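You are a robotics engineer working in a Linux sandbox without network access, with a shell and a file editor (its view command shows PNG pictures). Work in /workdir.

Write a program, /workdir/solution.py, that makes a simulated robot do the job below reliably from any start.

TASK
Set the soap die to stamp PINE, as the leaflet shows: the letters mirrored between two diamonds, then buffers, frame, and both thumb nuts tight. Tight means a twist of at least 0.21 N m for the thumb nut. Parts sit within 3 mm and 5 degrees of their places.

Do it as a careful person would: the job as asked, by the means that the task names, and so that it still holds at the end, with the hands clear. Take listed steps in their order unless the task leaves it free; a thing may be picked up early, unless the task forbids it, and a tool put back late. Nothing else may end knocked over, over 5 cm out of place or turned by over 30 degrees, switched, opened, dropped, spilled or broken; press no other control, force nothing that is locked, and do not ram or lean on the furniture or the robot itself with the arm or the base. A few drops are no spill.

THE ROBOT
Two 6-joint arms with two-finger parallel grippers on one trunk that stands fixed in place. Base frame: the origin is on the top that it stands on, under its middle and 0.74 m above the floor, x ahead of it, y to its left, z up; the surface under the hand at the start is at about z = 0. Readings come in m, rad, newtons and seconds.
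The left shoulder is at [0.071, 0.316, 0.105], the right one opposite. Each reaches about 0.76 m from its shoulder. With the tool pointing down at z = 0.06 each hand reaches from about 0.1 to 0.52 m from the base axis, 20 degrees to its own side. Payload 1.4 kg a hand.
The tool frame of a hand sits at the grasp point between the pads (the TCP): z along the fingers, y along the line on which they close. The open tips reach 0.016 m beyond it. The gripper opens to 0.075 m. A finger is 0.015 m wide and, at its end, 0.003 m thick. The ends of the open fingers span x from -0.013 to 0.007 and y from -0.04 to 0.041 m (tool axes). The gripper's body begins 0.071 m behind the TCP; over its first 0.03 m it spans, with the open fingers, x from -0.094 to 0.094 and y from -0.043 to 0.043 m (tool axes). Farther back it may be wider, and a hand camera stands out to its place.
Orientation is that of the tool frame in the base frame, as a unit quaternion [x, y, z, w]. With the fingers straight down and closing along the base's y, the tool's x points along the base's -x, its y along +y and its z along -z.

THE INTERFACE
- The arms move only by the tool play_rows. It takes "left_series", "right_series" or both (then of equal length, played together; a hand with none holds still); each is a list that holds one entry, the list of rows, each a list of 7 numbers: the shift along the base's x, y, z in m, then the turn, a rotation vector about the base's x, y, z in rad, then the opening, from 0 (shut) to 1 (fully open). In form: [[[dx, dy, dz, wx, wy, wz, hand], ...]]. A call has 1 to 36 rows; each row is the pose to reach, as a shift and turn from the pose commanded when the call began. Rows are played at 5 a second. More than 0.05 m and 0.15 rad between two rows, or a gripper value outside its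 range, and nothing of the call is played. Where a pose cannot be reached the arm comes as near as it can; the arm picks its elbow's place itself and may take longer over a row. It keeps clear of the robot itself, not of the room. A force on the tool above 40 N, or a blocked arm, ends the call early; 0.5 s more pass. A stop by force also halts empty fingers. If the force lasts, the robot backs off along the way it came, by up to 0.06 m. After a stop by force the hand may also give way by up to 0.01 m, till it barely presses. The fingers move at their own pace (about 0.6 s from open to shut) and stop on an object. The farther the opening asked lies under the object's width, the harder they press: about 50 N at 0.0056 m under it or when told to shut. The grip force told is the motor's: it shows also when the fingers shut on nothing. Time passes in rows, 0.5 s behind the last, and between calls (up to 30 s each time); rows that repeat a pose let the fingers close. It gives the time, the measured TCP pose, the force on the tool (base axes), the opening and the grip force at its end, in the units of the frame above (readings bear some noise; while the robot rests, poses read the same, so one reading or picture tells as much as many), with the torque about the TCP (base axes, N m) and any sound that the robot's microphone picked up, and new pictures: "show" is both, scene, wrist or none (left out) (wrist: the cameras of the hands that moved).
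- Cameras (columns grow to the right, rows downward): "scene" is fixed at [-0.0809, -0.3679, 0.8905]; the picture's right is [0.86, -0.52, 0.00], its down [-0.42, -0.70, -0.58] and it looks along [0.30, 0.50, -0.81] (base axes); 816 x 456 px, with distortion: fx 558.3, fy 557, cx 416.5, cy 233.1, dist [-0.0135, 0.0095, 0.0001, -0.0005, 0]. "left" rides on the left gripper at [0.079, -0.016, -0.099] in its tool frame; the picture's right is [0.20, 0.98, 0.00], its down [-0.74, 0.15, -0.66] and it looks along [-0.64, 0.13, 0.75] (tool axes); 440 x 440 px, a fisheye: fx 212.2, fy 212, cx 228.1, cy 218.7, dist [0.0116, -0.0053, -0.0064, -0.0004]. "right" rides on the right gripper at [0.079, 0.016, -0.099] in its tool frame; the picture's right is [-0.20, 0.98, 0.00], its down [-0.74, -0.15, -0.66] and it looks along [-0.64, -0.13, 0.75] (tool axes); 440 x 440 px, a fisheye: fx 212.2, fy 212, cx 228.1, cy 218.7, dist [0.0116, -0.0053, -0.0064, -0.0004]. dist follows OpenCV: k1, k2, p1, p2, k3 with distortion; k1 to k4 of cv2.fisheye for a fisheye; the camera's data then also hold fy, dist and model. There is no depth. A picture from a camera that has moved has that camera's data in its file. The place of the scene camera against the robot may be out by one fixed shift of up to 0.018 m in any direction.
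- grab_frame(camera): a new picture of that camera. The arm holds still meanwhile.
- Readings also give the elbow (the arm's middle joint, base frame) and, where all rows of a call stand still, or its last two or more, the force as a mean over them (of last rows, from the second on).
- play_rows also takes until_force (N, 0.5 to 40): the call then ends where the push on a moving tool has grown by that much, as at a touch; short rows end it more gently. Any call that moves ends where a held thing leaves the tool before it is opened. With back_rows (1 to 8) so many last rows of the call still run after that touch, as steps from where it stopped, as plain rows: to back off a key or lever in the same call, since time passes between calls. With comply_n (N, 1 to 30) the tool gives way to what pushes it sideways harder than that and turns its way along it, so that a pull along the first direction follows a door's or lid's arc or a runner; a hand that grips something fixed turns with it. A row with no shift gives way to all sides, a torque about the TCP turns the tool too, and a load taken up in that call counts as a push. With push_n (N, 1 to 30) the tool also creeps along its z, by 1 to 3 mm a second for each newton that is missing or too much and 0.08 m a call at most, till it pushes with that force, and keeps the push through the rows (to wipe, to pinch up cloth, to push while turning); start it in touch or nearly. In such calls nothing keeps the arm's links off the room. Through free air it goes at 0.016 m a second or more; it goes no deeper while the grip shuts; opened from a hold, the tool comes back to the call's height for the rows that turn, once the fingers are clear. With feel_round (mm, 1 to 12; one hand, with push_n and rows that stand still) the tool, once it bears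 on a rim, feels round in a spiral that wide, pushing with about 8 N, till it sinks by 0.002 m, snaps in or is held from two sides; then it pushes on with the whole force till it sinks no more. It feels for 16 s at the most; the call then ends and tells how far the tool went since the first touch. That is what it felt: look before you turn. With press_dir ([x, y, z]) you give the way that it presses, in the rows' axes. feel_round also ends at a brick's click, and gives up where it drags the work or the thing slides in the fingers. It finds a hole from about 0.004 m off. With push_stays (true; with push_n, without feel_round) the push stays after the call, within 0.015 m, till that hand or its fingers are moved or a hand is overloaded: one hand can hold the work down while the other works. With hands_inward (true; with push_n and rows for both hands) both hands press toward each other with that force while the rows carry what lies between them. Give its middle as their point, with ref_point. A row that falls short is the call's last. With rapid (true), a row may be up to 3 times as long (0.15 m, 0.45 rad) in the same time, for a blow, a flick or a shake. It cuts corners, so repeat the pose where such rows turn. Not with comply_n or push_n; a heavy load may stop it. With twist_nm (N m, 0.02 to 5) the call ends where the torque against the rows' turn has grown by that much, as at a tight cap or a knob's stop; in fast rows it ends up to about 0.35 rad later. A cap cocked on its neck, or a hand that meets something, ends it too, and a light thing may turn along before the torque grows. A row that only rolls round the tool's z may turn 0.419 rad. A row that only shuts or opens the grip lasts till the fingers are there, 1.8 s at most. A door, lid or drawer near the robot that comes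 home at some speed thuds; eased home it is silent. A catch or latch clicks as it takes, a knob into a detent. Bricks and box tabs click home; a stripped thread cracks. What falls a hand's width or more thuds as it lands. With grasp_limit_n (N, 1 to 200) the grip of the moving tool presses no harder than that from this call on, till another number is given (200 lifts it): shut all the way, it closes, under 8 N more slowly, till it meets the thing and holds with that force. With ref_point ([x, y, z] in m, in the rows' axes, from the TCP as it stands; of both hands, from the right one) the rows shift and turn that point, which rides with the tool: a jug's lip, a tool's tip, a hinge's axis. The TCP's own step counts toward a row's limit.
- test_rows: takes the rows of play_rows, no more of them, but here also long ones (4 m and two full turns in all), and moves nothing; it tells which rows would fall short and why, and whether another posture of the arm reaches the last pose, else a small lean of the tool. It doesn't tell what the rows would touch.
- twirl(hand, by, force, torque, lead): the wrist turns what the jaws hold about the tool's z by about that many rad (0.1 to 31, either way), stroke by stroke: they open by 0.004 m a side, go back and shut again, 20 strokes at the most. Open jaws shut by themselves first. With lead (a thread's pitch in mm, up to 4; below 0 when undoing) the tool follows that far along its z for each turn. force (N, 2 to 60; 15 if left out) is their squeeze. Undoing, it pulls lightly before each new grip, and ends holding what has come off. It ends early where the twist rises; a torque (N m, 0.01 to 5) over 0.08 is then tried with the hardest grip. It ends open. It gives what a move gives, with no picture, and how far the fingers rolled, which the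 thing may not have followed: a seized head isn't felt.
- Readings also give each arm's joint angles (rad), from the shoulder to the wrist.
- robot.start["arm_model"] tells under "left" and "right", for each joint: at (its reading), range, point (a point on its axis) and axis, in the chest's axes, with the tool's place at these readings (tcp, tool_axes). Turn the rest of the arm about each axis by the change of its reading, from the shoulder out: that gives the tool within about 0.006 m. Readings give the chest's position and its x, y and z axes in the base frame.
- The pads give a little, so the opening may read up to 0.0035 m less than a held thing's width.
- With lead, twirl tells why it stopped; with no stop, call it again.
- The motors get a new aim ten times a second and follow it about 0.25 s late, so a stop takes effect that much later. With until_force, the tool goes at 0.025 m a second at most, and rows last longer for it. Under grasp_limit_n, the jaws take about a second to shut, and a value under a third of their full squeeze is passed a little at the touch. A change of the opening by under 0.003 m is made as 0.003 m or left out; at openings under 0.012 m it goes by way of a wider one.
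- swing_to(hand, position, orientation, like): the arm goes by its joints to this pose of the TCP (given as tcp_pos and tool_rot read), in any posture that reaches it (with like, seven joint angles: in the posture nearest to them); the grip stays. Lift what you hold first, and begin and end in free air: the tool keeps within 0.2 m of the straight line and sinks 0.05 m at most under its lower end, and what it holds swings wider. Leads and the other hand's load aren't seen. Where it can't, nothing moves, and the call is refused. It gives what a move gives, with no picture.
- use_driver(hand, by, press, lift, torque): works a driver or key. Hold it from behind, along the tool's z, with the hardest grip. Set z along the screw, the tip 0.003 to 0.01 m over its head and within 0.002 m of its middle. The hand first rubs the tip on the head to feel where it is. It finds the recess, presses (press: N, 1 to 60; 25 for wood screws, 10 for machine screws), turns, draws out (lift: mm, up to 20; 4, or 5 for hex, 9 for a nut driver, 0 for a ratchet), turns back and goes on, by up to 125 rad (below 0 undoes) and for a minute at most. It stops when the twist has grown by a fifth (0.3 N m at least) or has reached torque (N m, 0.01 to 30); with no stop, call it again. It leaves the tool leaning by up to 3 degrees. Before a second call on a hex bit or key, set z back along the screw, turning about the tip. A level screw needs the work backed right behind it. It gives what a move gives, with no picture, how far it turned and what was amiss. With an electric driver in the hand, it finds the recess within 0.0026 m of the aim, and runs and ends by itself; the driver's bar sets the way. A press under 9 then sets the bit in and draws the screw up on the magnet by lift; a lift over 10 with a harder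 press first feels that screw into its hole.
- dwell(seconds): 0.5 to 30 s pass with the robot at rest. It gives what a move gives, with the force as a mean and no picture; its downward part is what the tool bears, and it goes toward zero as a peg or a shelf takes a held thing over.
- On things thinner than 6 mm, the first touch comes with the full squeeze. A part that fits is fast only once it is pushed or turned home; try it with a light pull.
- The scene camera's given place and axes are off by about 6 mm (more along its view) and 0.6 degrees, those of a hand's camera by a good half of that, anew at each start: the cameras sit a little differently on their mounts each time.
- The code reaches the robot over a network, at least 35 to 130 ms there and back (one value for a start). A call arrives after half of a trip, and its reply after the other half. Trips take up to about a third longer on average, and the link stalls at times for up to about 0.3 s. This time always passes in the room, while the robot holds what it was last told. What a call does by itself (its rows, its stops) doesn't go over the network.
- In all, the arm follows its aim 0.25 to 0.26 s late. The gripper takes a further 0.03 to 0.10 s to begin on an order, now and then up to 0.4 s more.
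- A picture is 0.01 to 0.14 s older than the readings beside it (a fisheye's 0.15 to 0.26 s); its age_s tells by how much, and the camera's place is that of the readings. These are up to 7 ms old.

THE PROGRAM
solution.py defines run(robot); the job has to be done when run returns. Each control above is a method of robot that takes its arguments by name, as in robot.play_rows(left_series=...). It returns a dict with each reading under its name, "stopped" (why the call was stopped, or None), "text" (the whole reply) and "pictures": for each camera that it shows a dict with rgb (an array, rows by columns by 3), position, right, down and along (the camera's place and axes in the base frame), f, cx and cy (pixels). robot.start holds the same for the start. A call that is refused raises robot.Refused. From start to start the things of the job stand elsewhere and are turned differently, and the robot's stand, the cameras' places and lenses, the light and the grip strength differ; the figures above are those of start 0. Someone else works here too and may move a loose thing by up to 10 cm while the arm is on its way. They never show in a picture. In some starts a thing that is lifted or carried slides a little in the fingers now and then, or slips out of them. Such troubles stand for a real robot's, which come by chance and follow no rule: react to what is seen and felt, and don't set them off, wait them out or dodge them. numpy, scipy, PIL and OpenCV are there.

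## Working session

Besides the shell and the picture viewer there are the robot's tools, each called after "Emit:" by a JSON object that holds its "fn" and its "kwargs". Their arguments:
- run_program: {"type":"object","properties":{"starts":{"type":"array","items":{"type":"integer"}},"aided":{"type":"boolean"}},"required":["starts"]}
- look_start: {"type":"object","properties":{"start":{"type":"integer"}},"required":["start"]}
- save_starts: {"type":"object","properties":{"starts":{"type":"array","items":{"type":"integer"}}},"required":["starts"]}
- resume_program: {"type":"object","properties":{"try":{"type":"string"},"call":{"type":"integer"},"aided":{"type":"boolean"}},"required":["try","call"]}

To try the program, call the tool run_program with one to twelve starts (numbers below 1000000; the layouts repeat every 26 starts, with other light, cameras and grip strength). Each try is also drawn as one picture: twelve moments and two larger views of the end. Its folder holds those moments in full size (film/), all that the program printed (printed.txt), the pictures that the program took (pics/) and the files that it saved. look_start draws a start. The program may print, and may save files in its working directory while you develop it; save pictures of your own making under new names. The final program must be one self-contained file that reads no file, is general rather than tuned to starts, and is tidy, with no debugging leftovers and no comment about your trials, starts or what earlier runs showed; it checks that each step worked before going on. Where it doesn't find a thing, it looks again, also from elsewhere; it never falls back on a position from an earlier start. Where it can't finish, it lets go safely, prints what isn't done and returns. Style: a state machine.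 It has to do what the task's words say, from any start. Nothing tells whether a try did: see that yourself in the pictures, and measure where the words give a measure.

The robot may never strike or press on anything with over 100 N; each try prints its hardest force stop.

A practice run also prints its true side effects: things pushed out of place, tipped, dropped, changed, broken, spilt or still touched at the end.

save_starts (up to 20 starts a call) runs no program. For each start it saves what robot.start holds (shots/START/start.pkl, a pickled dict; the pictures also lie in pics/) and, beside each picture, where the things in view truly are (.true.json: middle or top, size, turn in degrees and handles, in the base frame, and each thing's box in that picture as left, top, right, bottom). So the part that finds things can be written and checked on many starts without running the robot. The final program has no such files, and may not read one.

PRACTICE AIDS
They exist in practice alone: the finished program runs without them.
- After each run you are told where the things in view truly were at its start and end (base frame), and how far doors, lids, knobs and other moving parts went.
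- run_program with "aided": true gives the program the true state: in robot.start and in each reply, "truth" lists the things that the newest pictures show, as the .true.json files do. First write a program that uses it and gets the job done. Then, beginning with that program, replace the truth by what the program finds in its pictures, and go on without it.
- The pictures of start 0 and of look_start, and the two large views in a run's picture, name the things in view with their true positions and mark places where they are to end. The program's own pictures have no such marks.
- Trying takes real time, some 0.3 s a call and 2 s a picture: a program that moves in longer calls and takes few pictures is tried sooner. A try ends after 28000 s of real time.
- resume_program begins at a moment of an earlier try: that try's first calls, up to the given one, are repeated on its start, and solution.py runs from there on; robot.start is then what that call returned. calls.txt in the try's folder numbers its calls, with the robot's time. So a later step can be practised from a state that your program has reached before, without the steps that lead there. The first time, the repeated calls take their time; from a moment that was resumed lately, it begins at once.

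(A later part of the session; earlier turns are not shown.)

```bash
cd /workdir && cat src/70* src/75*
```

```text
# ---------------------------------------------------------------- moving

MOST_ROWS = 36
ROW_SHIFT, ROW_TURN = 0.035, 0.115
TRAVEL_HEIGHT = 0.068
HAND_HULL = np.array([(0, 0.04, 0.016), (0, -0.04, 0.016), (0.11, 0, -0.1)]
                     + [(x, y, -0.071) for x in (-0.094, 0.094) for y in (-0.043, 0.043)])


class Stopped(Exception):
    """A move was ended by the robot before its last row."""


def short_rows(arm, rows):
    """The rows, with more put in between where a step is longer than the robot takes."""
    rows = np.vstack([arm.command, rows])
    tools = arm.chain(rows)[0]
    steps = step_to(tools[:-1], tools[1:])
    parts = np.maximum(np.linalg.norm(steps[:, :3], axis=1) / 0.047, np.linalg.norm(steps[:, 3:], axis=1) / 0.144)
    return np.vstack([np.linspace(a, b, int(n) + 2)[1:] for a, b, n in zip(rows, rows[1:], parts)])


class Rig:
    """Moves the arms along paths of joint angles, making up for their friction, and takes pictures."""

    def __init__(self, robot):
        self.robot, self.reply = robot, robot.start
        self.arms = [Arm(robot.start, side) for side in SIDES]
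        self.take(robot.start)

    def take(self, reply):
        self.reply = reply
        for arm in self.arms:
            arm.read(reply)
        return reply

    def play(self, tracks, **options):
        """Plays rows of joint commands, {arm: rows}, with each arm's present grip."""
        tracks = {arm: short_rows(arm, rows) for arm, rows in tracks.items()}
        length = max(len(rows) for rows in tracks.values())
        for first in range(0, length, MOST_ROWS):
            series = {}
            for arm, rows in tracks.items():
                rows = rows[np.minimum(np.arange(first, min(first + MOST_ROWS, length)), len(rows) - 1)]
                steps = step_to(arm.chain(arm.command)[0], arm.chain(rows)[0])
                series[f'{arm.side}_series'] = [np.c_[steps, np.full(len(rows), arm.grip / FULL_OPENING)].tolist()]
                arm.command = rows[-1]
            self.take(self.robot.play_rows(show='none', **series, **options))
            trouble = self.reply['stopped'] or next((key for key in self.reply if 'out of reach' in key), None)
            if trouble:
                for arm in tracks:
                    self.anchor(arm)
                raise Stopped(trouble)

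    def anchor(self, arm):
        """Commands the pose at which the arm stands, so that the command is known again."""
        arm.command = np.clip(arm.q, arm.limits[0] + 0.3 * DEG, arm.limits[1] - 0.3 * DEG)
        T = arm.chain(arm.command)[0]
        self.take(self.robot.swing_to(hand=arm.side, position=T[:3, 3].tolist(), like=np.insert(arm.q, 2, 0).tolist(),
                                      orientation=Rotation.from_matrix(T[:3, :3]).as_quat().tolist()))

    def allows(self, arm, path):
        """Whether the robot finds that a path keeps clear of itself."""
        rows = path[np.unique(np.linspace(0, len(path) - 1, MOST_ROWS).round().astype(int))]
        steps = step_to(arm.chain(arm.command)[0], arm.chain(rows)[0])
        series = {f'{arm.side}_series': [np.c_[steps, np.full(len(rows), arm.grip / FULL_OPENING)].tolist()]}
        return not any('fall short' in key for key in self.robot.test_rows(**series))

    def rows(self, arm, path, row_shift):
        """Commands that draw the arm along the path: each joint is led by its friction's lag."""
        path = np.vstack([arm.q, path])
        fine = np.vstack([np.linspace(a, b, 9)[:-1] for a, b in zip(path, path[1:])] + [path[-1]])
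        tools = arm.chain(fine)[0]
        steps = step_to(tools[:-1], tools[1:])
        effort = np.r_[0, np.cumsum(np.maximum(np.linalg.norm(steps[:, :3], axis=1) / row_shift,
                                               np.linalg.norm(steps[:, 3:], axis=1) / ROW_TURN) + 1e-9)]
        marks = np.linspace(0, effort[-1], int(effort[-1]) + 2)[1:]
        anchor, way, rows = arm.q, np.zeros(6), []
        for q in np.stack([np.interp(marks, effort, joint) for joint in fine.T], 1):
            moving = np.abs(q - anchor) > 0.12 * DEG
            way, anchor = np.where(moving, np.sign(q - anchor), way), np.where(moving, q, anchor)
            rows.append(q + way * FRICTION_LAG)
        return [(arm.command + arm.q) / 2] + rows + 2 * rows[-1:] + [path[-1]]

    def follow(self, paths, row_shift=ROW_SHIFT, **options):
        """Moves each arm in {arm: path} along its path of joint angles."""
        self.play({arm: self.rows(arm, path, row_shift) for arm, path in paths.items()}, **options)

    def straight(self, arm, goal, speed=0.008, **options):
        """Moves the tool in a straight line to a nearby pose, by speed metres a row."""
        start = arm.tool
        step = step_to(start, goal)
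        count = int(max(np.linalg.norm(step[:3]) / 0.01, np.linalg.norm(step[3:]) / 0.1)) + 1
        path, _ = arm.solve(moved(start, np.linspace(0, 1, count + 1)[1:, None] * step))
        self.follow({arm: path}, speed, **options)

    def settle(self, arm, goal, tolerance=0.7 * MM, tries=3):
        """Nudges the tool till it stands at the goal."""
        for _ in range(tries):
            miss = step_to(arm.tool, goal)
            if np.linalg.norm(miss * [1, 1, 0.5, 0.02, 0.02, 0.03]) < tolerance:
                break
            self.straight(arm, goal)

    def set_grip(self, arm, width, **options):
        arm.grip = float(np.clip(width, 0, FULL_OPENING))
        self.play({arm: [arm.command] * 3}, **options)

    def look(self, arm):
        return View(arm, self.robot.grab_frame(camera=arm.side)['pictures'][arm.side])


def lowest(arm, q, hull):
    return apply(arm.tool_at(q), hull)[:, 2].min()


def raised(arm, q, hull, height):
    """The posture q with the shoulder tipped back till the hull's lowest point is at the height."""
    q = q.copy()
    for _ in range(60):
        if lowest(arm, q, hull) >= height:
            break
        q[1] -= 0.6 * DEG
    return q


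def climb(arm, q, hull, height=TRAVEL_HEIGHT):
    """A path from q up to the travel height: straight up as far as the arm can go, then tipping back."""
    rise = height - lowest(arm, q, hull)
    if rise <= 0:
        return [q]
    lifts = np.linspace(0, rise, int(rise / 0.008) + 2)[1:]
    path, reached = arm.solve(np.array([shifted(arm.tool_at(q), lift * Z) for lift in lifts]))
    path = [q] + list(path[:np.argmin(np.r_[reached, False])])
    return path + [raised(arm, path[-1], hull, height - 0.5 * MM)]


def route(arm, q, hull=HAND_HULL, start=None, swing_radius=0.22):
    """A path of joint angles that goes up, across and down to the posture q. For a wide swing the hand is
    first drawn in to the swing radius, which keeps it clear of tall things farther out."""
    up, down = climb(arm, arm.q if start is None else start, hull), climb(arm, q, hull)
    corners = [up[-1], down[-1]]
    radii = [arm.radius(arm.tool_at(corner)[:3, 3]) for corner in corners]
    if abs(corners[0][0] - corners[1][0]) > 20 * DEG and max(radii) > swing_radius + 0.03:
        inner = arm.solve(polar_pose(arm, 0, swing_radius, 0.1))[0]
        corners[1:1] = [np.r_[corner[0], inner[1:5], corner[5]] for corner, radius in zip(corners, radii)
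                        if radius > swing_radius + 0.03]
    across = [raised(arm, between, hull, TRAVEL_HEIGHT - 2 * MM) for a, b in zip(corners, corners[1:])
              for between in np.linspace(a, b, int(np.abs(b - a).max() / 0.15) + 2)]
    return np.array(up + across + down[::-1])


def polar_pose(arm, azimuth, radius, height, tilt=0.0, roll=0.0):
    """The tool at a bearing and distance from the arm's foot, leaning outward by tilt."""
    turn = flat(*arm.foot[:2], 0, azimuth)
    return turn @ moved(hand_down((radius, 0, height), roll), (0, 0, 0, 0, -tilt, 0))


def viewpoint(arm, place, height, roll=0.0):
    """The posture, with the tool as upright as it can be, from which the hand's camera looks at a place."""
    azimuth, radius = arm.azimuth(place), max(arm.radius(place), 0.17)
    for tilt in np.arange(0, 44, 4) * DEG:
        back = (height - 0.02) * np.tan(tilt)
        q, reached = arm.solve(polar_pose(arm, azimuth, radius - back, height, tilt, roll))
        if reached:
            return q
    return viewpoint(arm, place - 0.04 * unit((place - arm.foot) * [1, 1, 0]), height, roll)


# ---------------------------------------------------------------- planning grasps

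TIP = 0.016
TURNS = np.arange(24) * 15 * DEG
PICK_SPARE, RELEASE_SPARE = 0.02, 0.008
SEAT_WEIGHT, RELAY_COST = 2, 3


@dataclass(eq=False)
class Holds:
    """Ways to hold a shape: the tool's pose in the shape's axes, the width between the pads, and a cost."""
    T: np.ndarray
    width: np.ndarray
    cost: np.ndarray

    def __getitem__(self, index):
        return Holds(self.T[index], self.width[index], self.cost[index])


def make_holds(anchors, yaws, leans, depths, half):
    """The tips reach beyond an anchor by a depth; the tool leans about the line on which the fingers close."""
    ways = list(itertools.product(anchors, yaws, leans, depths))
    T = [pose(rot(Z * yaw * DEG) @ rot(Y * lean * DEG), anchor) @ hand_down((TIP - depth) * Z, 0)
         for anchor, yaw, lean, depth in ways]
    width = [2 * half[1 if yaw % 180 == 0 else 0] for _, yaw, _, _ in ways]
    cost = [(anchor[0] / 0.03) ** 2 + (depths[0] - depth) / 0.006 + (yaw % 180 != 0) for anchor, yaw, _, depth in ways]
    return Holds(np.array(T), np.array(width), np.array(cost))


ALL_LEANS = np.arange(-180, 180, 7.5)
HOLDS = {BUFFER: make_holds([np.zeros(3)], [0], ALL_LEANS, (0.004, 0.001), BUFFER.half),
         NUT: make_holds([0.003 * Z], [0], ALL_LEANS, (0.0055, 0.0025), NUT.half),
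         FRAME: make_holds([x * X for x in (0, 0.02, -0.02, 0.04, -0.04, 0.055, -0.055)], [0, 180],
                           np.arange(-37.5, 38, 7.5), (0.007, 0.002, -0.001), FRAME.half),
         **dict.fromkeys(BLOCKS.values(), make_holds([np.zeros(3)], [0, 90, 180, 270], ALL_LEANS, (0.002,), BLOCK_HALF))}


def symmetries(shape):
    """The turns that make no difference to a part."""
    return pose(rot(TURNS[:None if shape.round else 1, None] * Z))


def hand_points(opening):
    """Points on the fingers and on the gripper's body."""
    sections = np.array(FINGER_SECTIONS[::-1]).T
    fingers = []
    for z in (TIP, 0.008, 0, -0.012, -0.03, -0.056):
        x0, x1, thick = (np.interp(z, sections[0], values) for values in sections[1:])
        fingers += [(x, side * (opening / 2 + y), z) for x in (x0 - 2 * MM, (x0 + x1) / 2, x1)
                    for side in (-1, 1) for y in (0, thick)]
    return np.array(fingers + [(x, y, -0.071) for x in (-0.094, -0.045, 0, 0.045, 0.094) for y in (-0.043, 0, 0.043)])


def clearance(tools, opening, obstacles):
    """The least distances from the hand, at each tool pose, to the obstacles' sides and to the table."""
    points = hand_points(opening) @ np.swapaxes(tools[:, :3, :3], 1, 2) + tools[:, None, :3, 3]
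    room = np.full(len(tools), 0.02)
    for body in obstacles:
        near = body.distance(tools[:, :3, 3]) < 0.15
        if near.any():
            room[near] = np.minimum(room[near], body.distance(points[near]).min(1))
    return room, points[..., 2].min(1)


def tool_costs(arm, tools, opening, obstacles):
    """How awkward each tool pose is for the arm: infinite where it is out of reach or in the way of things."""
    cost = np.full(len(tools), np.inf)
    tilt = np.arccos(np.clip(-tools[:, 2, 2], -1, 1))
    live = np.nonzero((tilt < 46 * DEG) & (arm.radius(tools[:, :3, 3]) < 0.66))[0]
    if len(live):
        room, height = clearance(tools[live], opening, obstacles)
        keep = (room > 0.7 * MM) & (height > 0.7 * MM)
        live, room = live[keep], room[keep]
    if len(live):
        q, reached = arm.solve(tools[live])
        reached &= arm.solve(shifted(tools[live], 0.02 * Z))[1]
        awkward = (tilt[live] / (20 * DEG)) ** 2 + (q[:, 5] / (95 * DEG)) ** 4 + np.maximum(0, 1 - room / 0.005)
        cost[live] = np.where(reached, awkward, np.inf)
    return cost


def hold_costs(arm, places, holds, obstacles, spare):
    """The cost of each hold (rows) at each pose of the part (columns), with the fingers open by spare."""
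    tools = places[None] @ holds.T[:, None]
    cost = np.full(tools.shape[:2], np.inf)
    for width in np.unique(holds.width):
        same, opening = holds.width == width, min(width + spare, FULL_OPENING)
        cost[same] = tool_costs(arm, tools[same].reshape(-1, 4, 4), opening, obstacles).reshape(-1, len(places))
    for barred in arm.barred:
        cost[np.linalg.norm(step_to(barred, tools.reshape(-1, 4, 4)) * [1, 1, 1, 0.07, 0.07, 0.07], axis=1)
             .reshape(cost.shape) < 0.02] = np.inf
    return cost + holds.cost[:, None] / 2


@dataclass
class Move:
    """One arm takes a part from a pose to a goal: to its seat, or to a place from which it is better taken."""
    cost: float
    arm: Arm
    body: Body
    hold: np.ndarray
    width: float
    goal: np.ndarray
    final: bool


def plan_move(scene, body, seat):
    """The next move that brings a part to its seat most easily, or None."""
    shape, arms, obstacles = body.shape, scene.rig.arms, scene.obstacles(without=body)
    holds, turns = HOLDS[shape], symmetries(shape)
    picks = {arm: hold_costs(arm, body.T @ turns, holds, obstacles, PICK_SPARE) for arm in arms}
    seats = {arm: SEAT_WEIGHT * hold_costs(arm, seat @ turns, holds, obstacles, RELEASE_SPARE) for arm in arms}
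    if shape is NUT:
        for cost in seats.values():
            cost[holds.T[:, 2, 2] > -0.999] = np.inf

    def cheapest(arm, index, goals, costs, final):
        total = picks[arm][index].min(1)[:, None] + costs
        row, column = np.unravel_index(np.argmin(total), total.shape)
        hold = index[row]
        turned = Body(shape, body.T @ turns[np.argmin(picks[arm][hold])])
        return Move(total.min(), arm, turned, holds.T[hold], holds.width[hold], goals[column], final)

    moves = [cheapest(arm, np.arange(len(holds.T)), seat @ turns, seats[arm], True) for arm in arms]
    setter = min(arms, key=lambda arm: seats[arm].min())
    if min(move.cost for move in moves) > RELAY_COST + seats[setter].min():
        places = scene.free_places(shape, body)
        for arm in arms:
            index, onward = (np.nonzero(cost.min(1) < min(cost.min() + 6, np.inf))[0] for cost in (picks[arm], seats[setter]))
            if len(index) and len(onward) and len(places):
                relays = handy_places(places, {arm, setter}, scene.die.place)
                later = hold_costs(setter, relays, holds[onward], obstacles, PICK_SPARE)
                later = (later + seats[setter][onward].min(1)[:, None]).min(0)
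                if shape.round:
                    later = np.repeat(later.reshape(-1, len(TURNS)).min(1), len(TURNS))
                for tip in (0, 15, -15, 28, -28) if shape is BUFFER else (0,):
                    goals = tipped(shape, relays, tip * DEG)
                    costs = hold_costs(arm, goals, holds[index], obstacles, RELEASE_SPARE)
                    moves.append(cheapest(arm, index, goals, costs + later + RELAY_COST + abs(tip) / 15, False))
    best = min(moves, key=lambda move: move.cost)
    return best if np.isfinite(best.cost) else None


def handy_places(places, arms, towards, count=5):
    """Of the free places, those at the few spots that are handiest for the arms."""
    spots = np.unique(places[:, :3, 3], axis=0)
    trouble = sum(np.maximum(np.abs(arm.radius(spots) - 0.28) - 0.05, 0) for arm in arms)
    chosen = []
    for spot in spots[np.argsort(trouble + 0.1 * np.linalg.norm(spots - towards, axis=1))]:
        if len(chosen) < count and all(np.linalg.norm(spot - other) > 0.03 for other in chosen):
            chosen.append(spot)
    return places[(places[:, None, :3, 3] == chosen).all(-1).any(-1)]


def tipped(shape, places, angle):
    """The poses tipped about their y axis, with the lowest edge still on the table."""
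    rise = shape.half[0] * abs(np.sin(angle)) + shape.half[2] * (abs(np.cos(angle)) - 1)
    return shifted(places @ pose(rot(Y * angle)), rise * Z)


class Search:
    """Guesses at how far a seat lies from where it was seen; each miss rules out those that would have fitted."""

    def __init__(self, shape, axes):
        reach = 0 if shape.round else STUD_X if shape is FRAME else shape.half[0]
        self.ends = np.outer((-1, 1), reach * axes[:, 0])
        scatter = np.random.default_rng(0).standard_t(4, (1500, 6))
        self.guesses = scatter * [0.8 * MM, 0.8 * MM, 0, 0, 0, 0.25 * DEG if shape is FRAME else 0]
        self.guesses[0] = 0
        self.weights = np.ones(len(self.guesses))

    def fits(self, tried):
        """For each guess (columns), how likely a part at each tried offset (rows) is to go in."""
        off = tried[:, None] - self.guesses
        worst = np.max([np.linalg.norm((off[..., :3] + np.cross(off[..., 3:] * Z, end))[..., :2], axis=-1)
                        for end in self.ends], 0)
        return 1 / (1 + (worst / (1.1 * MM)) ** 4)

    def best(self):
        return self.guesses[np.argmax(self.fits(self.guesses[:300]) @ self.weights)]

    def missed(self, tried):
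        self.weights *= 1 - 0.85 * self.fits(tried[None])[0]
```

```bash
cd /workdir && cat src/80* src/90*
```

```text
# ---------------------------------------------------------------- knowing the scene

SURVEY_BEARINGS = ((20, -50), (-10, 0), (-50, 48))
SWEEP = ((0, 0, 0.14, 0, -85), (8, -0.03, 0.09, 0, -45), (-8, 0.04, 0.12, 12, 0), (0, 0, 0.09, 0, 50), (0, 0, 0.13, 0, 90))
LANDMARKS = ((DIE, find_die, DIE_TOP), (FRAME, find_frame, 0.017), (TRAY, find_tray, 0.006))
PEG_PLACES = (-0.084, -0.028, 0.028, 0.084)


class Scene:
    """What is known of the things on the table, and the pictures it is known from."""

    def __init__(self, rig):
        self.rig = rig
        self.calibration = Calibration(rig.arms)
        self.views = [View(arm, rig.reply['pictures'][arm.side]) for arm in rig.arms]
        self.marks = {}
        self.board = None
        self.loose, self.seated = [], []

    @property
    def die(self):
        return self.marks[DIE]

    def nearest_arm(self, place):
        return min(self.rig.arms, key=lambda arm: arm.radius(place))

    def obstacles(self, without=None):
        bodies = [self.die] + [Body(STUD, self.die.T @ flat(x, 0, DIE_TOP + STUD.half[2])) for x in (-STUD_X, STUD_X)]
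        if TRAY in self.marks:
            bodies.append(self.marks[TRAY])
        if self.board:
            bodies += [self.board] + [Body(PEG, self.board.T @ flat(x, 0, 0.004)) for x in PEG_PLACES]
        return [body for body in bodies + self.loose + self.seated if body is not without]

    def studs_and_seated(self):
        return self.obstacles()[1:3] + self.seated

    def snap(self, arm):
        view = self.rig.look(arm)
        self.views.append(view)
        return view

    def learn_cameras(self):
        for arm in self.rig.arms:
            views = [view for view in self.views if view.arm is arm]
            arm.white = table_white(views)
            self.calibration.tips[arm] = views[0], find_finger_tips(views)
        self.calibrate()
        for view in self.views:
            view.forget_pixels()

    def calibrate(self, rounds=3):
        self.calibration.solve(rounds)
        for view in self.views:
            view.update()

    def find_landmarks(self, views):
        """Looks for the die, the frame and the tray, and learns the arms' errors from them."""
        for shape, find, height in LANDMARKS:
            if shape in self.marks:
                continue
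            sightings = [(view, found) for view in views for found in [find(view)] if found and found.good(0.6, 100)]
            sightings.sort(key=lambda sighting: -sighting[1].support ** 3 * sighting[1].count)
            seen = [inv(view.camera) @ found.T for view, found in sightings]
            for (view, _), in_camera in zip(sightings, seen):
                T = view.camera @ in_camera
                mark = self.marks.setdefault(shape, Body(shape, upright(T, height)))
                quarters = np.round(wrap(heading(mark.T) - heading(T)) / (np.pi / 2))
                found = fit(shape, T @ flat(yaw=quarters * np.pi / 2), [view], LOOSE, reaches=(5, 3, 2))
                if found.good(0.6, 90) and np.linalg.norm(found.T[:3, 3] - mark.place) < 0.05:
                    self.calibration.add(view, mark, found)
                    self.calibrate(2)

    def sight_landmarks(self, view, shapes, blockers=()):
        for shape in shapes:
            mark = self.marks.get(shape)
            if mark and np.linalg.norm(view.eye - mark.place) < 0.45:
                found = fit(shape, mark.T, [view], LOOSE, blockers, (10, 6, 3, 2, 2))
                if found.good(0.62, 90):
                    self.calibration.add(view, mark, found)
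        self.calibrate(1)

    def die_in(self, view, blockers=()):
        """The die's pose as this view has it, which is the one to aim at from here."""
        found = fit(DIE, self.die.T, [view], spread((4, 4, 0.8), (0.25, 0.25, 1.5)),
                    self.studs_and_seated() + list(blockers), (5, 3, 2, 2))
        return found.T if found.good(0.5, 40) else self.die.T

    def note(self, body):
        """Keeps a sighting of a loose part, in place of what was thought to lie there."""
        if any(np.linalg.norm(body.place - other.place) < 0.008 for other in self.seated):
            return
        same = [other for other in self.loose if np.linalg.norm((body.place - other.place)[:2]) < 0.018
                or (other.shape is body.shape and body.shape.name != 'diamond' and not body.shape.round)]
        if body.sure or not same:
            self.loose = [other for other in self.loose if other not in same] + [body]

    def forget(self, body):
        self.loose = [other for other in self.loose if other is not body]

    def scan(self, view, shapes):
        """Notes the loose parts of these shapes that a view shows."""
        if any(shape in BLOCKS.values() for shape in shapes):
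            for body in find_blocks(view, view.ground(view.centre + (0, -25), 0.03), 0.16):
                if np.linalg.norm(body.place - view.eye) < 0.33:
                    self.note(body)
        if FRAME in shapes:
            found = find_frame(view)
            if found and found.good(0.6, 100):
                self.note(Body(FRAME, set_down(FRAME, found, [view], ()).T))
        for shape in {BUFFER, NUT} & set(shapes):
            others = [body for body in self.obstacles() if body.shape in BLOCKS.values()]
            for place in round_places(view, shape):
                if np.linalg.norm(place - view.eye) < 0.5 and all(body.distance(place) > 0.006 for body in others):
                    found = fit_round(shape, place, [view])
                    if found.good(0.55, 40) and -0.002 < found.T[2, 3] < 0.07 and has_colour(view, shape, found.T):
                        self.note(Body(shape, found.T, sure=False))

    def find_board(self, views):
        others = list(self.marks.values())
        found = best_fit(found for view in views for found in [find_board(view)] if found and found.good(0.6, 100)
                         and all(body.distance(found.T[:3, 3]) > 0.02 for body in others))
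        if found:
            self.board = Body(BOARD, upright(found.T, BOARD.half[2]))

    def bare_table(self, points):
        """Which of these points some view shows as bare table."""
        bare = np.zeros(points.shape[:-1], bool)
        for view in self.views[:24]:
            red, green, blue = np.moveaxis(view.sample(view.colour, view.project(points)), -1, 0)
            view_bare = (red > 110) & (np.abs(green / (red + 1) - 0.94) < 0.05) & (np.abs(blue / (red + 1) - 0.74) < 0.1)
            bare |= view_bare & view.sees(points) & (np.linalg.norm(points - view.eye, axis=-1) < 0.5)
        return bare

    def free_places(self, shape, without):
        """Upright poses on the table at which a part and the fingers round it are clear of everything."""
        corner, cell = np.array([0.0, -0.6]), 0.01
        cells = np.dstack([corner + cell * np.moveaxis(np.indices((56, 121)), 0, -1), np.zeros((56, 121))])
        free = self.bare_table(cells) & (apply(inv(self.die.T), cells)[..., 1] < 0.1)
        free &= np.min([arm.radius(cells) for arm in self.rig.arms], 0) > 0.11
        for body in self.obstacles(without):
            free &= body.distance(cells + body.place * Z) > 0.004
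        room = cell * cv2.distanceTransform(np.pad(free, 1).astype(np.uint8), cv2.DIST_L2, 5)[1:-1, 1:-1]
        spots = cells[::2, ::2][room[::2, ::2] > 0.046] + shape.half * Z
        places = pose(np.tile(rot(TURNS[:, None] * Z), (len(spots), 1, 1)), np.repeat(spots, len(TURNS), 0))
        along = np.linspace(-1, 1, 7)[:, None] * (shape.half[0] - shape.half[1]).clip(0)
        index = np.round((places[:, None, :2, 3] + along * places[:, None, :2, 0] - corner) / cell).astype(int)
        index = index.clip(0, np.array(room.shape) - 1)
        return places[room[index[..., 0], index[..., 1]].min(1) > 0.042]


# ---------------------------------------------------------------- the job

POCKET_PITCH, POCKET_DEPTH = 0.026, 0.008
FRAME_BED = DIE_HEIGHT + 2 * BUFFER.half[2]
NUT_BED = FRAME_BED + 2 * FRAME.half[2]
PARK_BEARING = {'left': 30 * DEG, 'right': -30 * DEG}
MOST_TRIES, MOST_DABS = 8, 14


class Setback(Exception):
    """A step did not work out, and has to be taken up again."""


@dataclass(eq=False)
class Step:
    """A part and its seat: x along the die, the heights of its foot there and where it first meets the die."""
    name: str
    shape: Shape
    x: float
    bed: float
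    entry: float
    tries: int = 0
    body: Body = None

    def seat(self, die):
        return die @ flat(self.x, 0, self.bed + self.shape.half[2] - DIE_TOP)


def leaflet_steps(word='PINE'):
    def block(name, pocket):
        return Step(f'{name} in pocket {pocket + 1}', BLOCKS[name], (pocket - 2.5) * POCKET_PITCH,
                    DIE_HEIGHT - POCKET_DEPTH, DIE_HEIGHT)

    studs = (('left', -STUD_X), ('right', STUD_X))
    return ([block(letter, 4 - k) for k, letter in enumerate(word)] + [block('diamond', k) for k in (0, 5)]
            + [Step(f'{side} buffer', BUFFER, x, DIE_HEIGHT, STUD_TOP) for side, x in studs]
            + [Step('frame', FRAME, 0, FRAME_BED, STUD_TOP)]
            + [Step(f'{side} thumb nut', NUT, x, NUT_BED, STUD_TOP) for side, x in studs])


class Job:
    """A state machine: each state does one thing and returns the next state."""

    def __init__(self, robot):
        self.rig = Rig(robot)
        self.scene = Scene(self.rig)
        self.steps = leaflet_steps()
        self.step = self.move = self.held = None

    def run(self):
        state = self.survey
        while state:
            state = state()

    # ---- getting about

    def park_posture(self, arm):
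        return arm.solve(polar_pose(arm, PARK_BEARING[arm.side], 0.21, 0.12))[0]

    def go(self, arm, q, hull=HAND_HULL):
        """Takes an arm to a posture, once the other one is out of the way."""
        for other in self.rig.arms:
            if other is not arm and np.abs(other.q - self.park_posture(other)).max() > 8 * DEG:
                self.rig.follow({other: route(other, self.park_posture(other))})
        self.rig.follow({arm: route(arm, q, hull)})

    def posture(self, arm, tool):
        q, reached = arm.solve(tool)
        if not reached:
            raise Setback('out of reach')
        return q

    def held_body(self, tool):
        return Body(self.move.body.shape, tool @ self.held)

    def held_hull(self):
        corners = np.array(list(itertools.product((-1, 1), repeat=3))) * self.move.body.shape.half
        return np.vstack([HAND_HULL, apply(self.held, corners)])

    # ---- states

    def survey(self):
        rig, scene = self.rig, self.scene
        for bearings in SURVEY_BEARINGS:
            rig.follow({arm: route(arm, arm.solve(polar_pose(arm, bearing * DEG, 0.22, 0.18, 10 * DEG))[0])
                        for arm, bearing in zip(rig.arms, bearings)})
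            for arm in rig.arms:
                scene.snap(arm)
        rig.follow({arm: route(arm, self.park_posture(arm)) for arm in rig.arms})
        scene.learn_cameras()
        scene.find_landmarks(scene.views)
        return self.learn_arms

    def learn_arms(self):
        scene = self.scene
        for arm in self.rig.arms:
            for shape in (DIE, TRAY, FRAME):
                mark = scene.marks.get(shape)
                if mark and scene.nearest_arm(mark.place) is arm:
                    self.sweep(arm, mark.place)
                    break
        scene.calibrate()
        if FRAME in scene.marks:
            scene.note(Body(FRAME, scene.marks[FRAME].T))
        scene.find_board(scene.views)
        if TRAY in scene.marks:
            self.inspect(scene.marks[TRAY].place, list(BLOCKS.values()), 0.13)
        for view in scene.views[:8]:
            scene.scan(view, (BUFFER, NUT))
        return self.choose

    def sweep(self, arm, place):
        azimuth, radius = arm.azimuth(place), np.clip(arm.radius(place), 0.22, 0.33)
        for turn, out, height, tilt, roll in SWEEP:
            q, reached = arm.solve(polar_pose(arm, azimuth + turn * DEG, radius + out, height, tilt * DEG, roll * DEG))
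            if reached:
                self.go(arm, q)
                self.scene.sight_landmarks(self.scene.snap(arm), (DIE, TRAY, FRAME))

    def inspect(self, place, shapes, height):
        arm = self.scene.nearest_arm(place)
        self.go(arm, viewpoint(arm, place, height))
        self.scene.scan(self.scene.snap(arm), shapes)

    def choose(self):
        self.step = next((step for step in self.steps if not step.body), None)
        return self.locate if self.step else None

    def locate(self):
        scene, shape = self.scene, self.step.shape
        seat = self.step.seat(scene.die.T)
        candidates = [body for body in scene.loose if body.shape is shape]
        self.part = min(candidates, key=lambda body: np.linalg.norm(body.place - seat[:3, 3]))
        if not self.part.sure:
            arm, views = scene.nearest_arm(self.part.place), []
            for roll in (-45 * DEG, 45 * DEG):
                self.go(arm, viewpoint(arm, self.part.place, 0.088, roll))
                views.append(scene.snap(arm))
            place = min(round_places(views[0], shape), key=lambda p: np.linalg.norm(p - self.part.place))
            found = fit_round(shape, place, views)
            scene.forget(self.part)
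            self.part = Body(shape, found.T)
            scene.note(self.part)
        return self.plan

    def plan(self):
        self.move = plan_move(self.scene, self.part, self.step.seat(self.scene.die.T))
        return self.reach

    def sight_part(self, shift_mm, reaches):
        """Sharpens the pose of the part that is to be taken with a new picture."""
        body, view = self.move.body, self.scene.snap(self.move.arm)
        level = lean(body.T) < 3 * DEG
        prior = spread((shift_mm, shift_mm, 0.8), (0.5, 0.5, 4)) if level else spread((shift_mm, shift_mm, 1.5), 3)
        found = fit(body.shape, body.T, [view], prior, self.scene.obstacles(without=self.part), reaches)
        self.last = found
        if not found.good(0.45, 30):
            raise Setback('the part is not where it was')
        body.T = self.part.T = found.T
        return view

    def reach(self):
        move, rig = self.move, self.rig
        move.arm.grip = min(move.width + PICK_SPARE, FULL_OPENING)
        self.go(move.arm, climb(move.arm, self.posture(move.arm, move.body.T @ move.hold), HAND_HULL)[-1])
        self.sight_part(6, (12, 8, 4, 2, 2))
        above = shifted(move.body.T @ move.hold, 0.02 * Z)
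        rig.straight(move.arm, above, 0.012)
        self.sight_part(2.5, (6, 3, 2))
        rig.straight(move.arm, move.body.T @ move.hold)
        rig.settle(move.arm, move.body.T @ move.hold, 1.2 * MM, 2)
        return self.grasp

    def grasp(self):
        move, arm = self.move, self.move.arm
        view = self.sight_part(1.5, (4, 2, 2))
        seen = inv(view.tool) @ move.body.T
        self.rig.set_grip(arm, 0, grasp_limit_n=GRIP_FORCE.get(move.body.shape, 200))
        self.rig.set_grip(arm, 0)
        planned = inv(move.hold)
        slack = step_to(planned, seen) * [1, 0, 1, 0, 1, 0]
        self.held = moved(planned, slack)
        self.scene.forget(self.part)
        self.rig.follow({arm: climb(arm, arm.q, self.held_hull())}, 0.012)
        return self.carry

    def sight_held(self):
        """Takes a picture and finds in it how the part sits in the hand."""
        view = self.scene.snap(self.move.arm)
        prior = spread((1.5, 0.4, 0.7), (0.6, 1.5, 0.6), view.tool[:3, :3])
        found = fit(self.move.body.shape, view.tool @ self.held, [view], prior, (), (5, 3, 2))
        self.last = found
        self.held = inv(view.tool) @ found.T
        return view

    def carry(self):
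        move = self.move
        self.sight_held()
        lift = self.step.entry - self.step.bed + 0.007 if move.final else 0.012
        self.go(move.arm, self.posture(move.arm, shifted(move.goal, lift * Z) @ inv(self.held)), self.held_hull())
        return self.aim if move.final else self.lay_down

    def lay_down(self):
        move = self.move
        self.sight_held()
        self.rig.straight(move.arm, shifted(move.goal, -1 * MM * Z) @ inv(self.held), 0.005)
        body = self.held_body(move.arm.tool)
        self.release()
        self.scene.note(Body(body.shape, upright(body.T, body.shape.half[2]), sure=not body.shape.round))
        return self.locate

    def release(self):
        arm = self.move.arm
        self.rig.set_grip(arm, self.move.width + RELEASE_SPARE)
        self.held = None
        self.rig.follow({arm: climb(arm, arm.q, HAND_HULL, TRAVEL_HEIGHT + 0.004)}, 0.012)

    def seat_tool(self, view):
        """The tool's pose that puts the held part on its seat, as a view has both."""
        die = self.scene.die_in(view, [self.held_body(view.tool)])
        return die @ inv(self.scene.die.T) @ self.move.goal @ inv(self.held)

    def aim(self):
        arm, lift = self.move.arm, self.step.entry - self.step.bed + 0.004
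        for _ in range(3):
            self.target = self.seat_tool(self.sight_held())
            miss = step_to(arm.tool, self.target)
            if np.linalg.norm(miss[:2]) < 2.5 * MM and np.linalg.norm(miss[3:]) < 2 * DEG:
                break
            self.rig.straight(arm, shifted(self.target, lift * Z))
        return self.insert

    def insert(self):
        """Dabs the part at its seat, a little elsewhere after each miss, till it sinks in."""
        arm, rim = self.move.arm, self.step.entry - self.step.bed
        search = Search(self.step.shape, self.move.goal[:3, :3])
        for dab in range(MOST_DABS):
            aim = moved(self.target, search.best())
            self.rig.settle(arm, shifted(aim, (rim + 2.5 * MM) * Z))
            self.rig.straight(arm, shifted(aim, (rim - 6.5 * MM) * Z), 0.003)
            off = step_to(self.target, arm.tool)
            self.note_dab(off)
            if off[2] < rim - 3.5 * MM:
                return self.press_home
            search.missed(off)
            self.rig.straight(arm, shifted(arm.tool, (rim + 3.5 * MM - off[2]) * Z))
            if dab % 2 == 0:
                self.target = self.seat_tool(self.sight_held())
        raise Setback('it does not go in')

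    def press_home(self):
        arm = self.move.arm
        down = shifted(self.target, step_to(self.target, arm.tool)[:3] * [0.7, 0.7, 0] - 4 * MM * Z)
        self.rig.straight(arm, down, 0.005)
        self.release()
        return self.check

    def check(self):
        view = self.scene.snap(self.move.arm)
        self.step.body = Body(self.step.shape, self.move.goal)
        self.scene.seated.append(self.step.body)
        return self.choose


GRIP_FORCE = {BUFFER: 15}
```

```bash
cd /workdir && cat exp/common.py exp/dev.py mk.sh build.py pics.py; cat exp/e8.py exp/e9.py; ls runs
```

```text
import pickle, traceback, builtins, time
np.set_printoptions(linewidth=220, suppress=True, precision=1)
_LOG=[]
def log(*a): _LOG.append(' '.join(str(x) for x in a))
def S(step): return (np.asarray(step)*[1e3,1e3,1e3,1/DEG,1/DEG,1/DEG]).round(1)
class Rec:
    """wraps the robot, logs every call"""
    def __init__(s, robot):
        s.robot=robot; s.start=robot.start; s.log=[('start',{},s.pack(robot.start),None)]; s.rig=None; s.tag=None; s.truth=None; s.pics=0
    def pack(s,r):
        r=dict(r); r['pictures']={k:{**p,'rgb':cv2.imencode('.png',p['rgb'])[1]} for k,p in (r.get('pictures') or {}).items() if k!='scene'}; return r
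    def __getattr__(s,name):
        def f(**k):
            r=getattr(s.robot,name)(**k); s.truth=r.get('truth',s.truth); s.pics+=name=='grab_frame'
            s.log.append((name,{a:b for a,b in k.items() if 'series' not in a},s.pack(r),{'tag':s.tag,**({a.side:a.command.copy() for a in s.rig.arms} if s.rig else {})})); return r
        return f
    def save(s): pickle.dump(s.log,open('log.pkl','wb')); open('log.txt','w').write('\n'.join(_LOG)+'\n')
def truth_of(rec,key,near=None):
    T=[t for t in rec.truth or [] if key in t['name']]
    if near is not None and T: T=[min(T,key=lambda t:np.linalg.norm(np.array(t['centre'])-near))]
    return [((np.array(t['centre'])*1e3).astype(int).tolist(),t['yaw'],t['tilt']) for t in T]
def key_of(shape): return {'frame':'die frame','buffer':'buffer','thumb nut':'nut','diamond':'diamond'}.get(shape.name,'letter '+shape.name.lower())
RESUME=None; SNAP=('choose',)
SHAPES={s.name:s for s in [DIE,TRAY,BOARD,PEG,STUD,FRAME,BUFFER,NUT,*BLOCKS.values()]}
class Pk(pickle.Pickler):
    def persistent_id(s,o):
        if isinstance(o,Shape): return ('shape',o.name)
        if isinstance(o,Rec): return ('rec',0)
        if isinstance(o,type) and globals().get(o.__name__) is o and o.__module__==Rec.__module__: return ('class',o.__name__)
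def thaw(path,rec,scope):
    class U(pickle.Unpickler):
        def persistent_load(s,k): return SHAPES[k[1]] if k[0]=='shape' else rec if k[0]=='rec' else scope[k[1]]
    return U(open(path,'rb')).load()
def freeze(job,name,n):
    for v in job.scene.views: v.forget_pixels()
    Pk(open(f'state_{n}.pkl','wb')).dump((job,name,n))
def drive(cls,robot):
    rec=Rec(robot); t0=time.time(); rec.base=0
    if RESUME: job,name,rec.base=thaw(RESUME,rec,globals()); state=getattr(job,name)
    else: job=cls(rec); state=job.survey
    rec.rig=job.rig; job.rec=rec; rec.log[0][1]['base']=rec.base
    try:
        while state:
            rec.tag=state.__name__; nxt=job.advance(state) if hasattr(job,'advance') else state(); job.after(state.__name__); state=nxt
            if state and state.__name__ in SNAP: freeze(job,state.__name__,rec.n)
    except Exception:
        log(traceback.format_exc()[-700:])
    finally:
        log('real %.0f s, cpu %.0f s'%(time.time()-t0,time.process_time()),'pics',rec.pics); rec.save()
Rec.n=property(lambda s:len(s.log)-1+s.base)
class Dev(Job):
    def after(s,name):
        m=s.move; x=''
        if name in('choose','survey'): return
        if name=='locate': x=f"{s.part.place*1e3} lean {lean(s.part.T)/DEG:.0f}"
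        if name=='plan': x=f"{m.arm.side} final={m.final} cost {m.cost:.1f} lean {np.arctan2(-m.hold[0,2],-m.hold[2,2])/DEG:.0f} x {m.hold[0,3]*1e3:.0f} to {m.goal[:3,3]*1e3} j6 {m.arm.solve(m.body.T@m.hold)[0][5]/DEG:.0f} {m.arm.solve(m.goal@m.hold)[0][5]/DEG:.0f}"
        if name=='reach': x=f"{S(step_to(m.body.T@m.hold,m.arm.tool))} sup {s.last.support:.2f}"
        if name in('grasp','carry','aim'): x=f"held {S(step_to(inv(m.hold),s.held))} sup {s.last.support:.2f} {s.last.count} open {m.arm.opening} F {s.rig.reply[m.arm.side+'_grasp_force']}"
        if name=='aim': x+=f" miss {S(step_to(s.target,m.arm.tool))}"
        if name=='check': x=truth_of(s.rec,key_of(s.step.shape),s.step.body.place)
        if name=='learn_arms': x=[(b.shape.name[:3],*(b.place*1e3).round().astype(int).tolist()) for b in [s.scene.die]+s.scene.loose if len(b.shape.name)>1]
        log(s.rec.n,s.step and s.step.name,name,x)
    def note_dab(s,off): log('   dab',S(off),'rim',round((s.step.entry-s.step.bed)*1e3),'F',s.rig.reply[s.move.arm.side+'_ft_force'],'held',S(step_to(inv(s.move.hold),s.held)))
    def release(s):
        a=s.move.arm
        if s.move.final: log('   at release',S(step_to(s.target,a.tool)),s.rig.reply[a.side+'_ft_force'])
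        Job.release(s)
def run(robot): drive(Exp,robot)
#!/bin/bash
cd /workdir; cat exp/common.py "$@" > tmp/dev.py; python3 build.py tmp/dev.py; python3 -m py_compile solution.py
"""python3 build.py [devfile]: src/*.py -> lib.py; solution.py = lib (+ devfile)"""
import glob,sys
s=''.join(open(f).read() for f in sorted(glob.glob('/workdir/src/*.py')))
open('/workdir/lib.py','w').write(s)
if len(sys.argv)>1:
    open('/workdir/solution.py','w').write(s+('' if sys.argv[1]=='final' else '\n\n'+open(sys.argv[1]).read()))
"""pics.py RUN cols scale [crop l,t,r,b|-] call...: pictures of a run's log by call number -> tmp/s.png"""
import sys,pickle,glob,cv2,re
from sheet import sheet
d=glob.glob('/workdir/runs/'+sys.argv[1]+'*')[0]; L=pickle.load(open(d+'/log.pkl','rb')); base=L[0][1].get('base',0)
crop=None if sys.argv[4]=='-' else tuple(map(int,sys.argv[4].split(','))); ims=[]
for c in sys.argv[5:]:
    i=int(c)-base
    while not L[i][2]['pictures']: i-=1
    ims+=[cv2.imdecode(p['rgb'],1) for p in L[i][2]['pictures'].values()]
sheet(ims,'tmp/s.png',int(sys.argv[2]),float(sys.argv[3]),crop)
SNAP=(); RESUME='/workdir/runs/016_start3/state_202.pkl'
class Exp(Dev):
    def insert(s):
        arm,rig=s.move.arm,s.rig; side=arm.side; s.rec.base=188
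        L=pickle.load(open('/workdir/runs/016_start3/log.pkl','rb')); arm.command=L[188-123][3][side]; rig.take(s.rec.start); arm.grip=.044
        axis=(s.target@s.held)[:3,3]
        def show(tag):
            r=rig.reply; n=arm.tool
            log(tag,'j6 %.1f lag %.1f'%(arm.q[5]/DEG,(arm.command-arm.q)[5]/DEG),'yaw %.1f'%(heading(n)/DEG),'yawlag %.1f'%(wrap(heading(n)-heading(arm.tool_at(arm.command)))/DEG),(n[:3,3]-axis)*1e3,'F',r[side+'_ft_force'],'Mz',r[side+'_wrist_torque'][2],'open',arm.opening,[k for k in r if not k.startswith(('left','right','chest')) and k not in('stopped','text','time_s','truth','pictures')])
        az=arm.azimuth(axis)
        def at(j,dz=0): return hand_down(axis*[1,1,0]+(.0615+dz)*Z,az-j*DEG)
        rig.set_grip(arm,0,grasp_limit_n=200)
        rig.follow({arm:arm.solve(np.array([at(j,-.001) for j in np.linspace(-100,15,21)[1:]]))[0]})
        j=15; n=0
        while n<13 and j<110:
            if n or rig.reply[side+'_wrist_torque'][2]>.13: n+=1
            j+=1.5 if n else 4
            rig.play({arm:[arm.solve(at(j,-.001))[0]]*2}); show(j)
        s.scene.snap(arm); log(truth_of(s.rec,'nut',axis))
SNAP=(); RESUME='/workdir/runs/016_start3/state_202.pkl'
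class Exp(Dev):
    def insert(s):
        arm,rig=s.move.arm,s.rig; side=arm.side; s.rec.base=188
        L=pickle.load(open('/workdir/runs/016_start3/log.pkl','rb')); arm.command=L[188-123][3][side]; rig.take(s.rec.start); arm.grip=.044
        axis=(s.target@s.held)[:3,3]
        def show(tag):
            r=rig.reply; n=arm.tool
            log(tag,'j6 %.1f lag %.1f'%(arm.q[5]/DEG,(arm.command-arm.q)[5]/DEG),'yaw %.1f'%(heading(n)/DEG),'yawlag %.1f'%(wrap(heading(n)-heading(arm.tool_at(arm.command)))/DEG),(n[:3,3]-axis)*1e3,'F',r[side+'_ft_force'],'Mz',r[side+'_wrist_torque'][2],'open',arm.opening,[k for k in r if not k.startswith(('left','right','chest')) and k not in('stopped','text','time_s','truth','pictures')])
        az=arm.azimuth(axis)
        def at(j,dz=0): return hand_down(axis*[1,1,0]+(.0615+dz)*Z,az-j*DEG)
        rig.set_grip(arm,0,grasp_limit_n=200)
        rig.follow({arm:arm.solve(np.array([at(j,-.001) for j in np.linspace(-100,70,21)[1:]]))[0]})
        for j in range(76,122,6):
            rig.play({arm:[arm.solve(at(j,-.001))[0]]*2}); show(j)
        s.scene.snap(arm); log(truth_of(s.rec,'nut',axis))
        rig.set_grip(arm,.05); rig.follow({arm:climb(arm,arm.q,HAND_HULL)}); s.go(arm,arm.solve(polar_pose(arm,-.3,.25,.1))[0])
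        import re
        def first(tools):
            q,ok=arm.solve(np.array(tools)); n=np.argmin(np.r_[ok,False]); pre=np.linspace(arm.command,q[0],8)[1:]
            rows=np.vstack([pre,q[:n]]); st=step_to(arm.chain(arm.command)[0],arm.chain(rows)[0])
            t=rig.robot.test_rows(right_series=[np.c_[st,np.full(len(st),.6)].tolist()])['text']; m=re.search(r'row (\d+)',t)
            return (int(m.group(1))-8,'B' if 'body' in t else t[:90]) if m else (n,'-')
        for z in (.02,.06,.1):
            log('z',z,[(ro,'%.0f%s'%(22-i,w)) for ro in (-100,-60,-30,0,30,60,100) for i,w in [first([polar_pose(arm,-.3,.22-.01*k,z,0,ro*DEG) for k in range(17)])]])
        for r in (.16,.22,.28,.34,.4):
            log('r',r,[(ro,'%.0f%s'%(30+4*i,w)) for ro in (-90,0,90) for i,w in [first([polar_pose(arm,(30+4*k)*DEG,r,.06,0,ro*DEG) for k in range(20)])]])
003_start23
004_start0
005_start1
005_start14
006_start0
006_start14
006_start16
006_start24
006_start7
006_start9
007_start24
008_start0
009_start0
010_start1
010_start10
010_start14
010_start18
010_start19
010_start23
010_start4
010_start8
011_start0
012_start0
013_start3
014_start3
015_start3
016_start3
017_start3
018_start3
019_start3
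```

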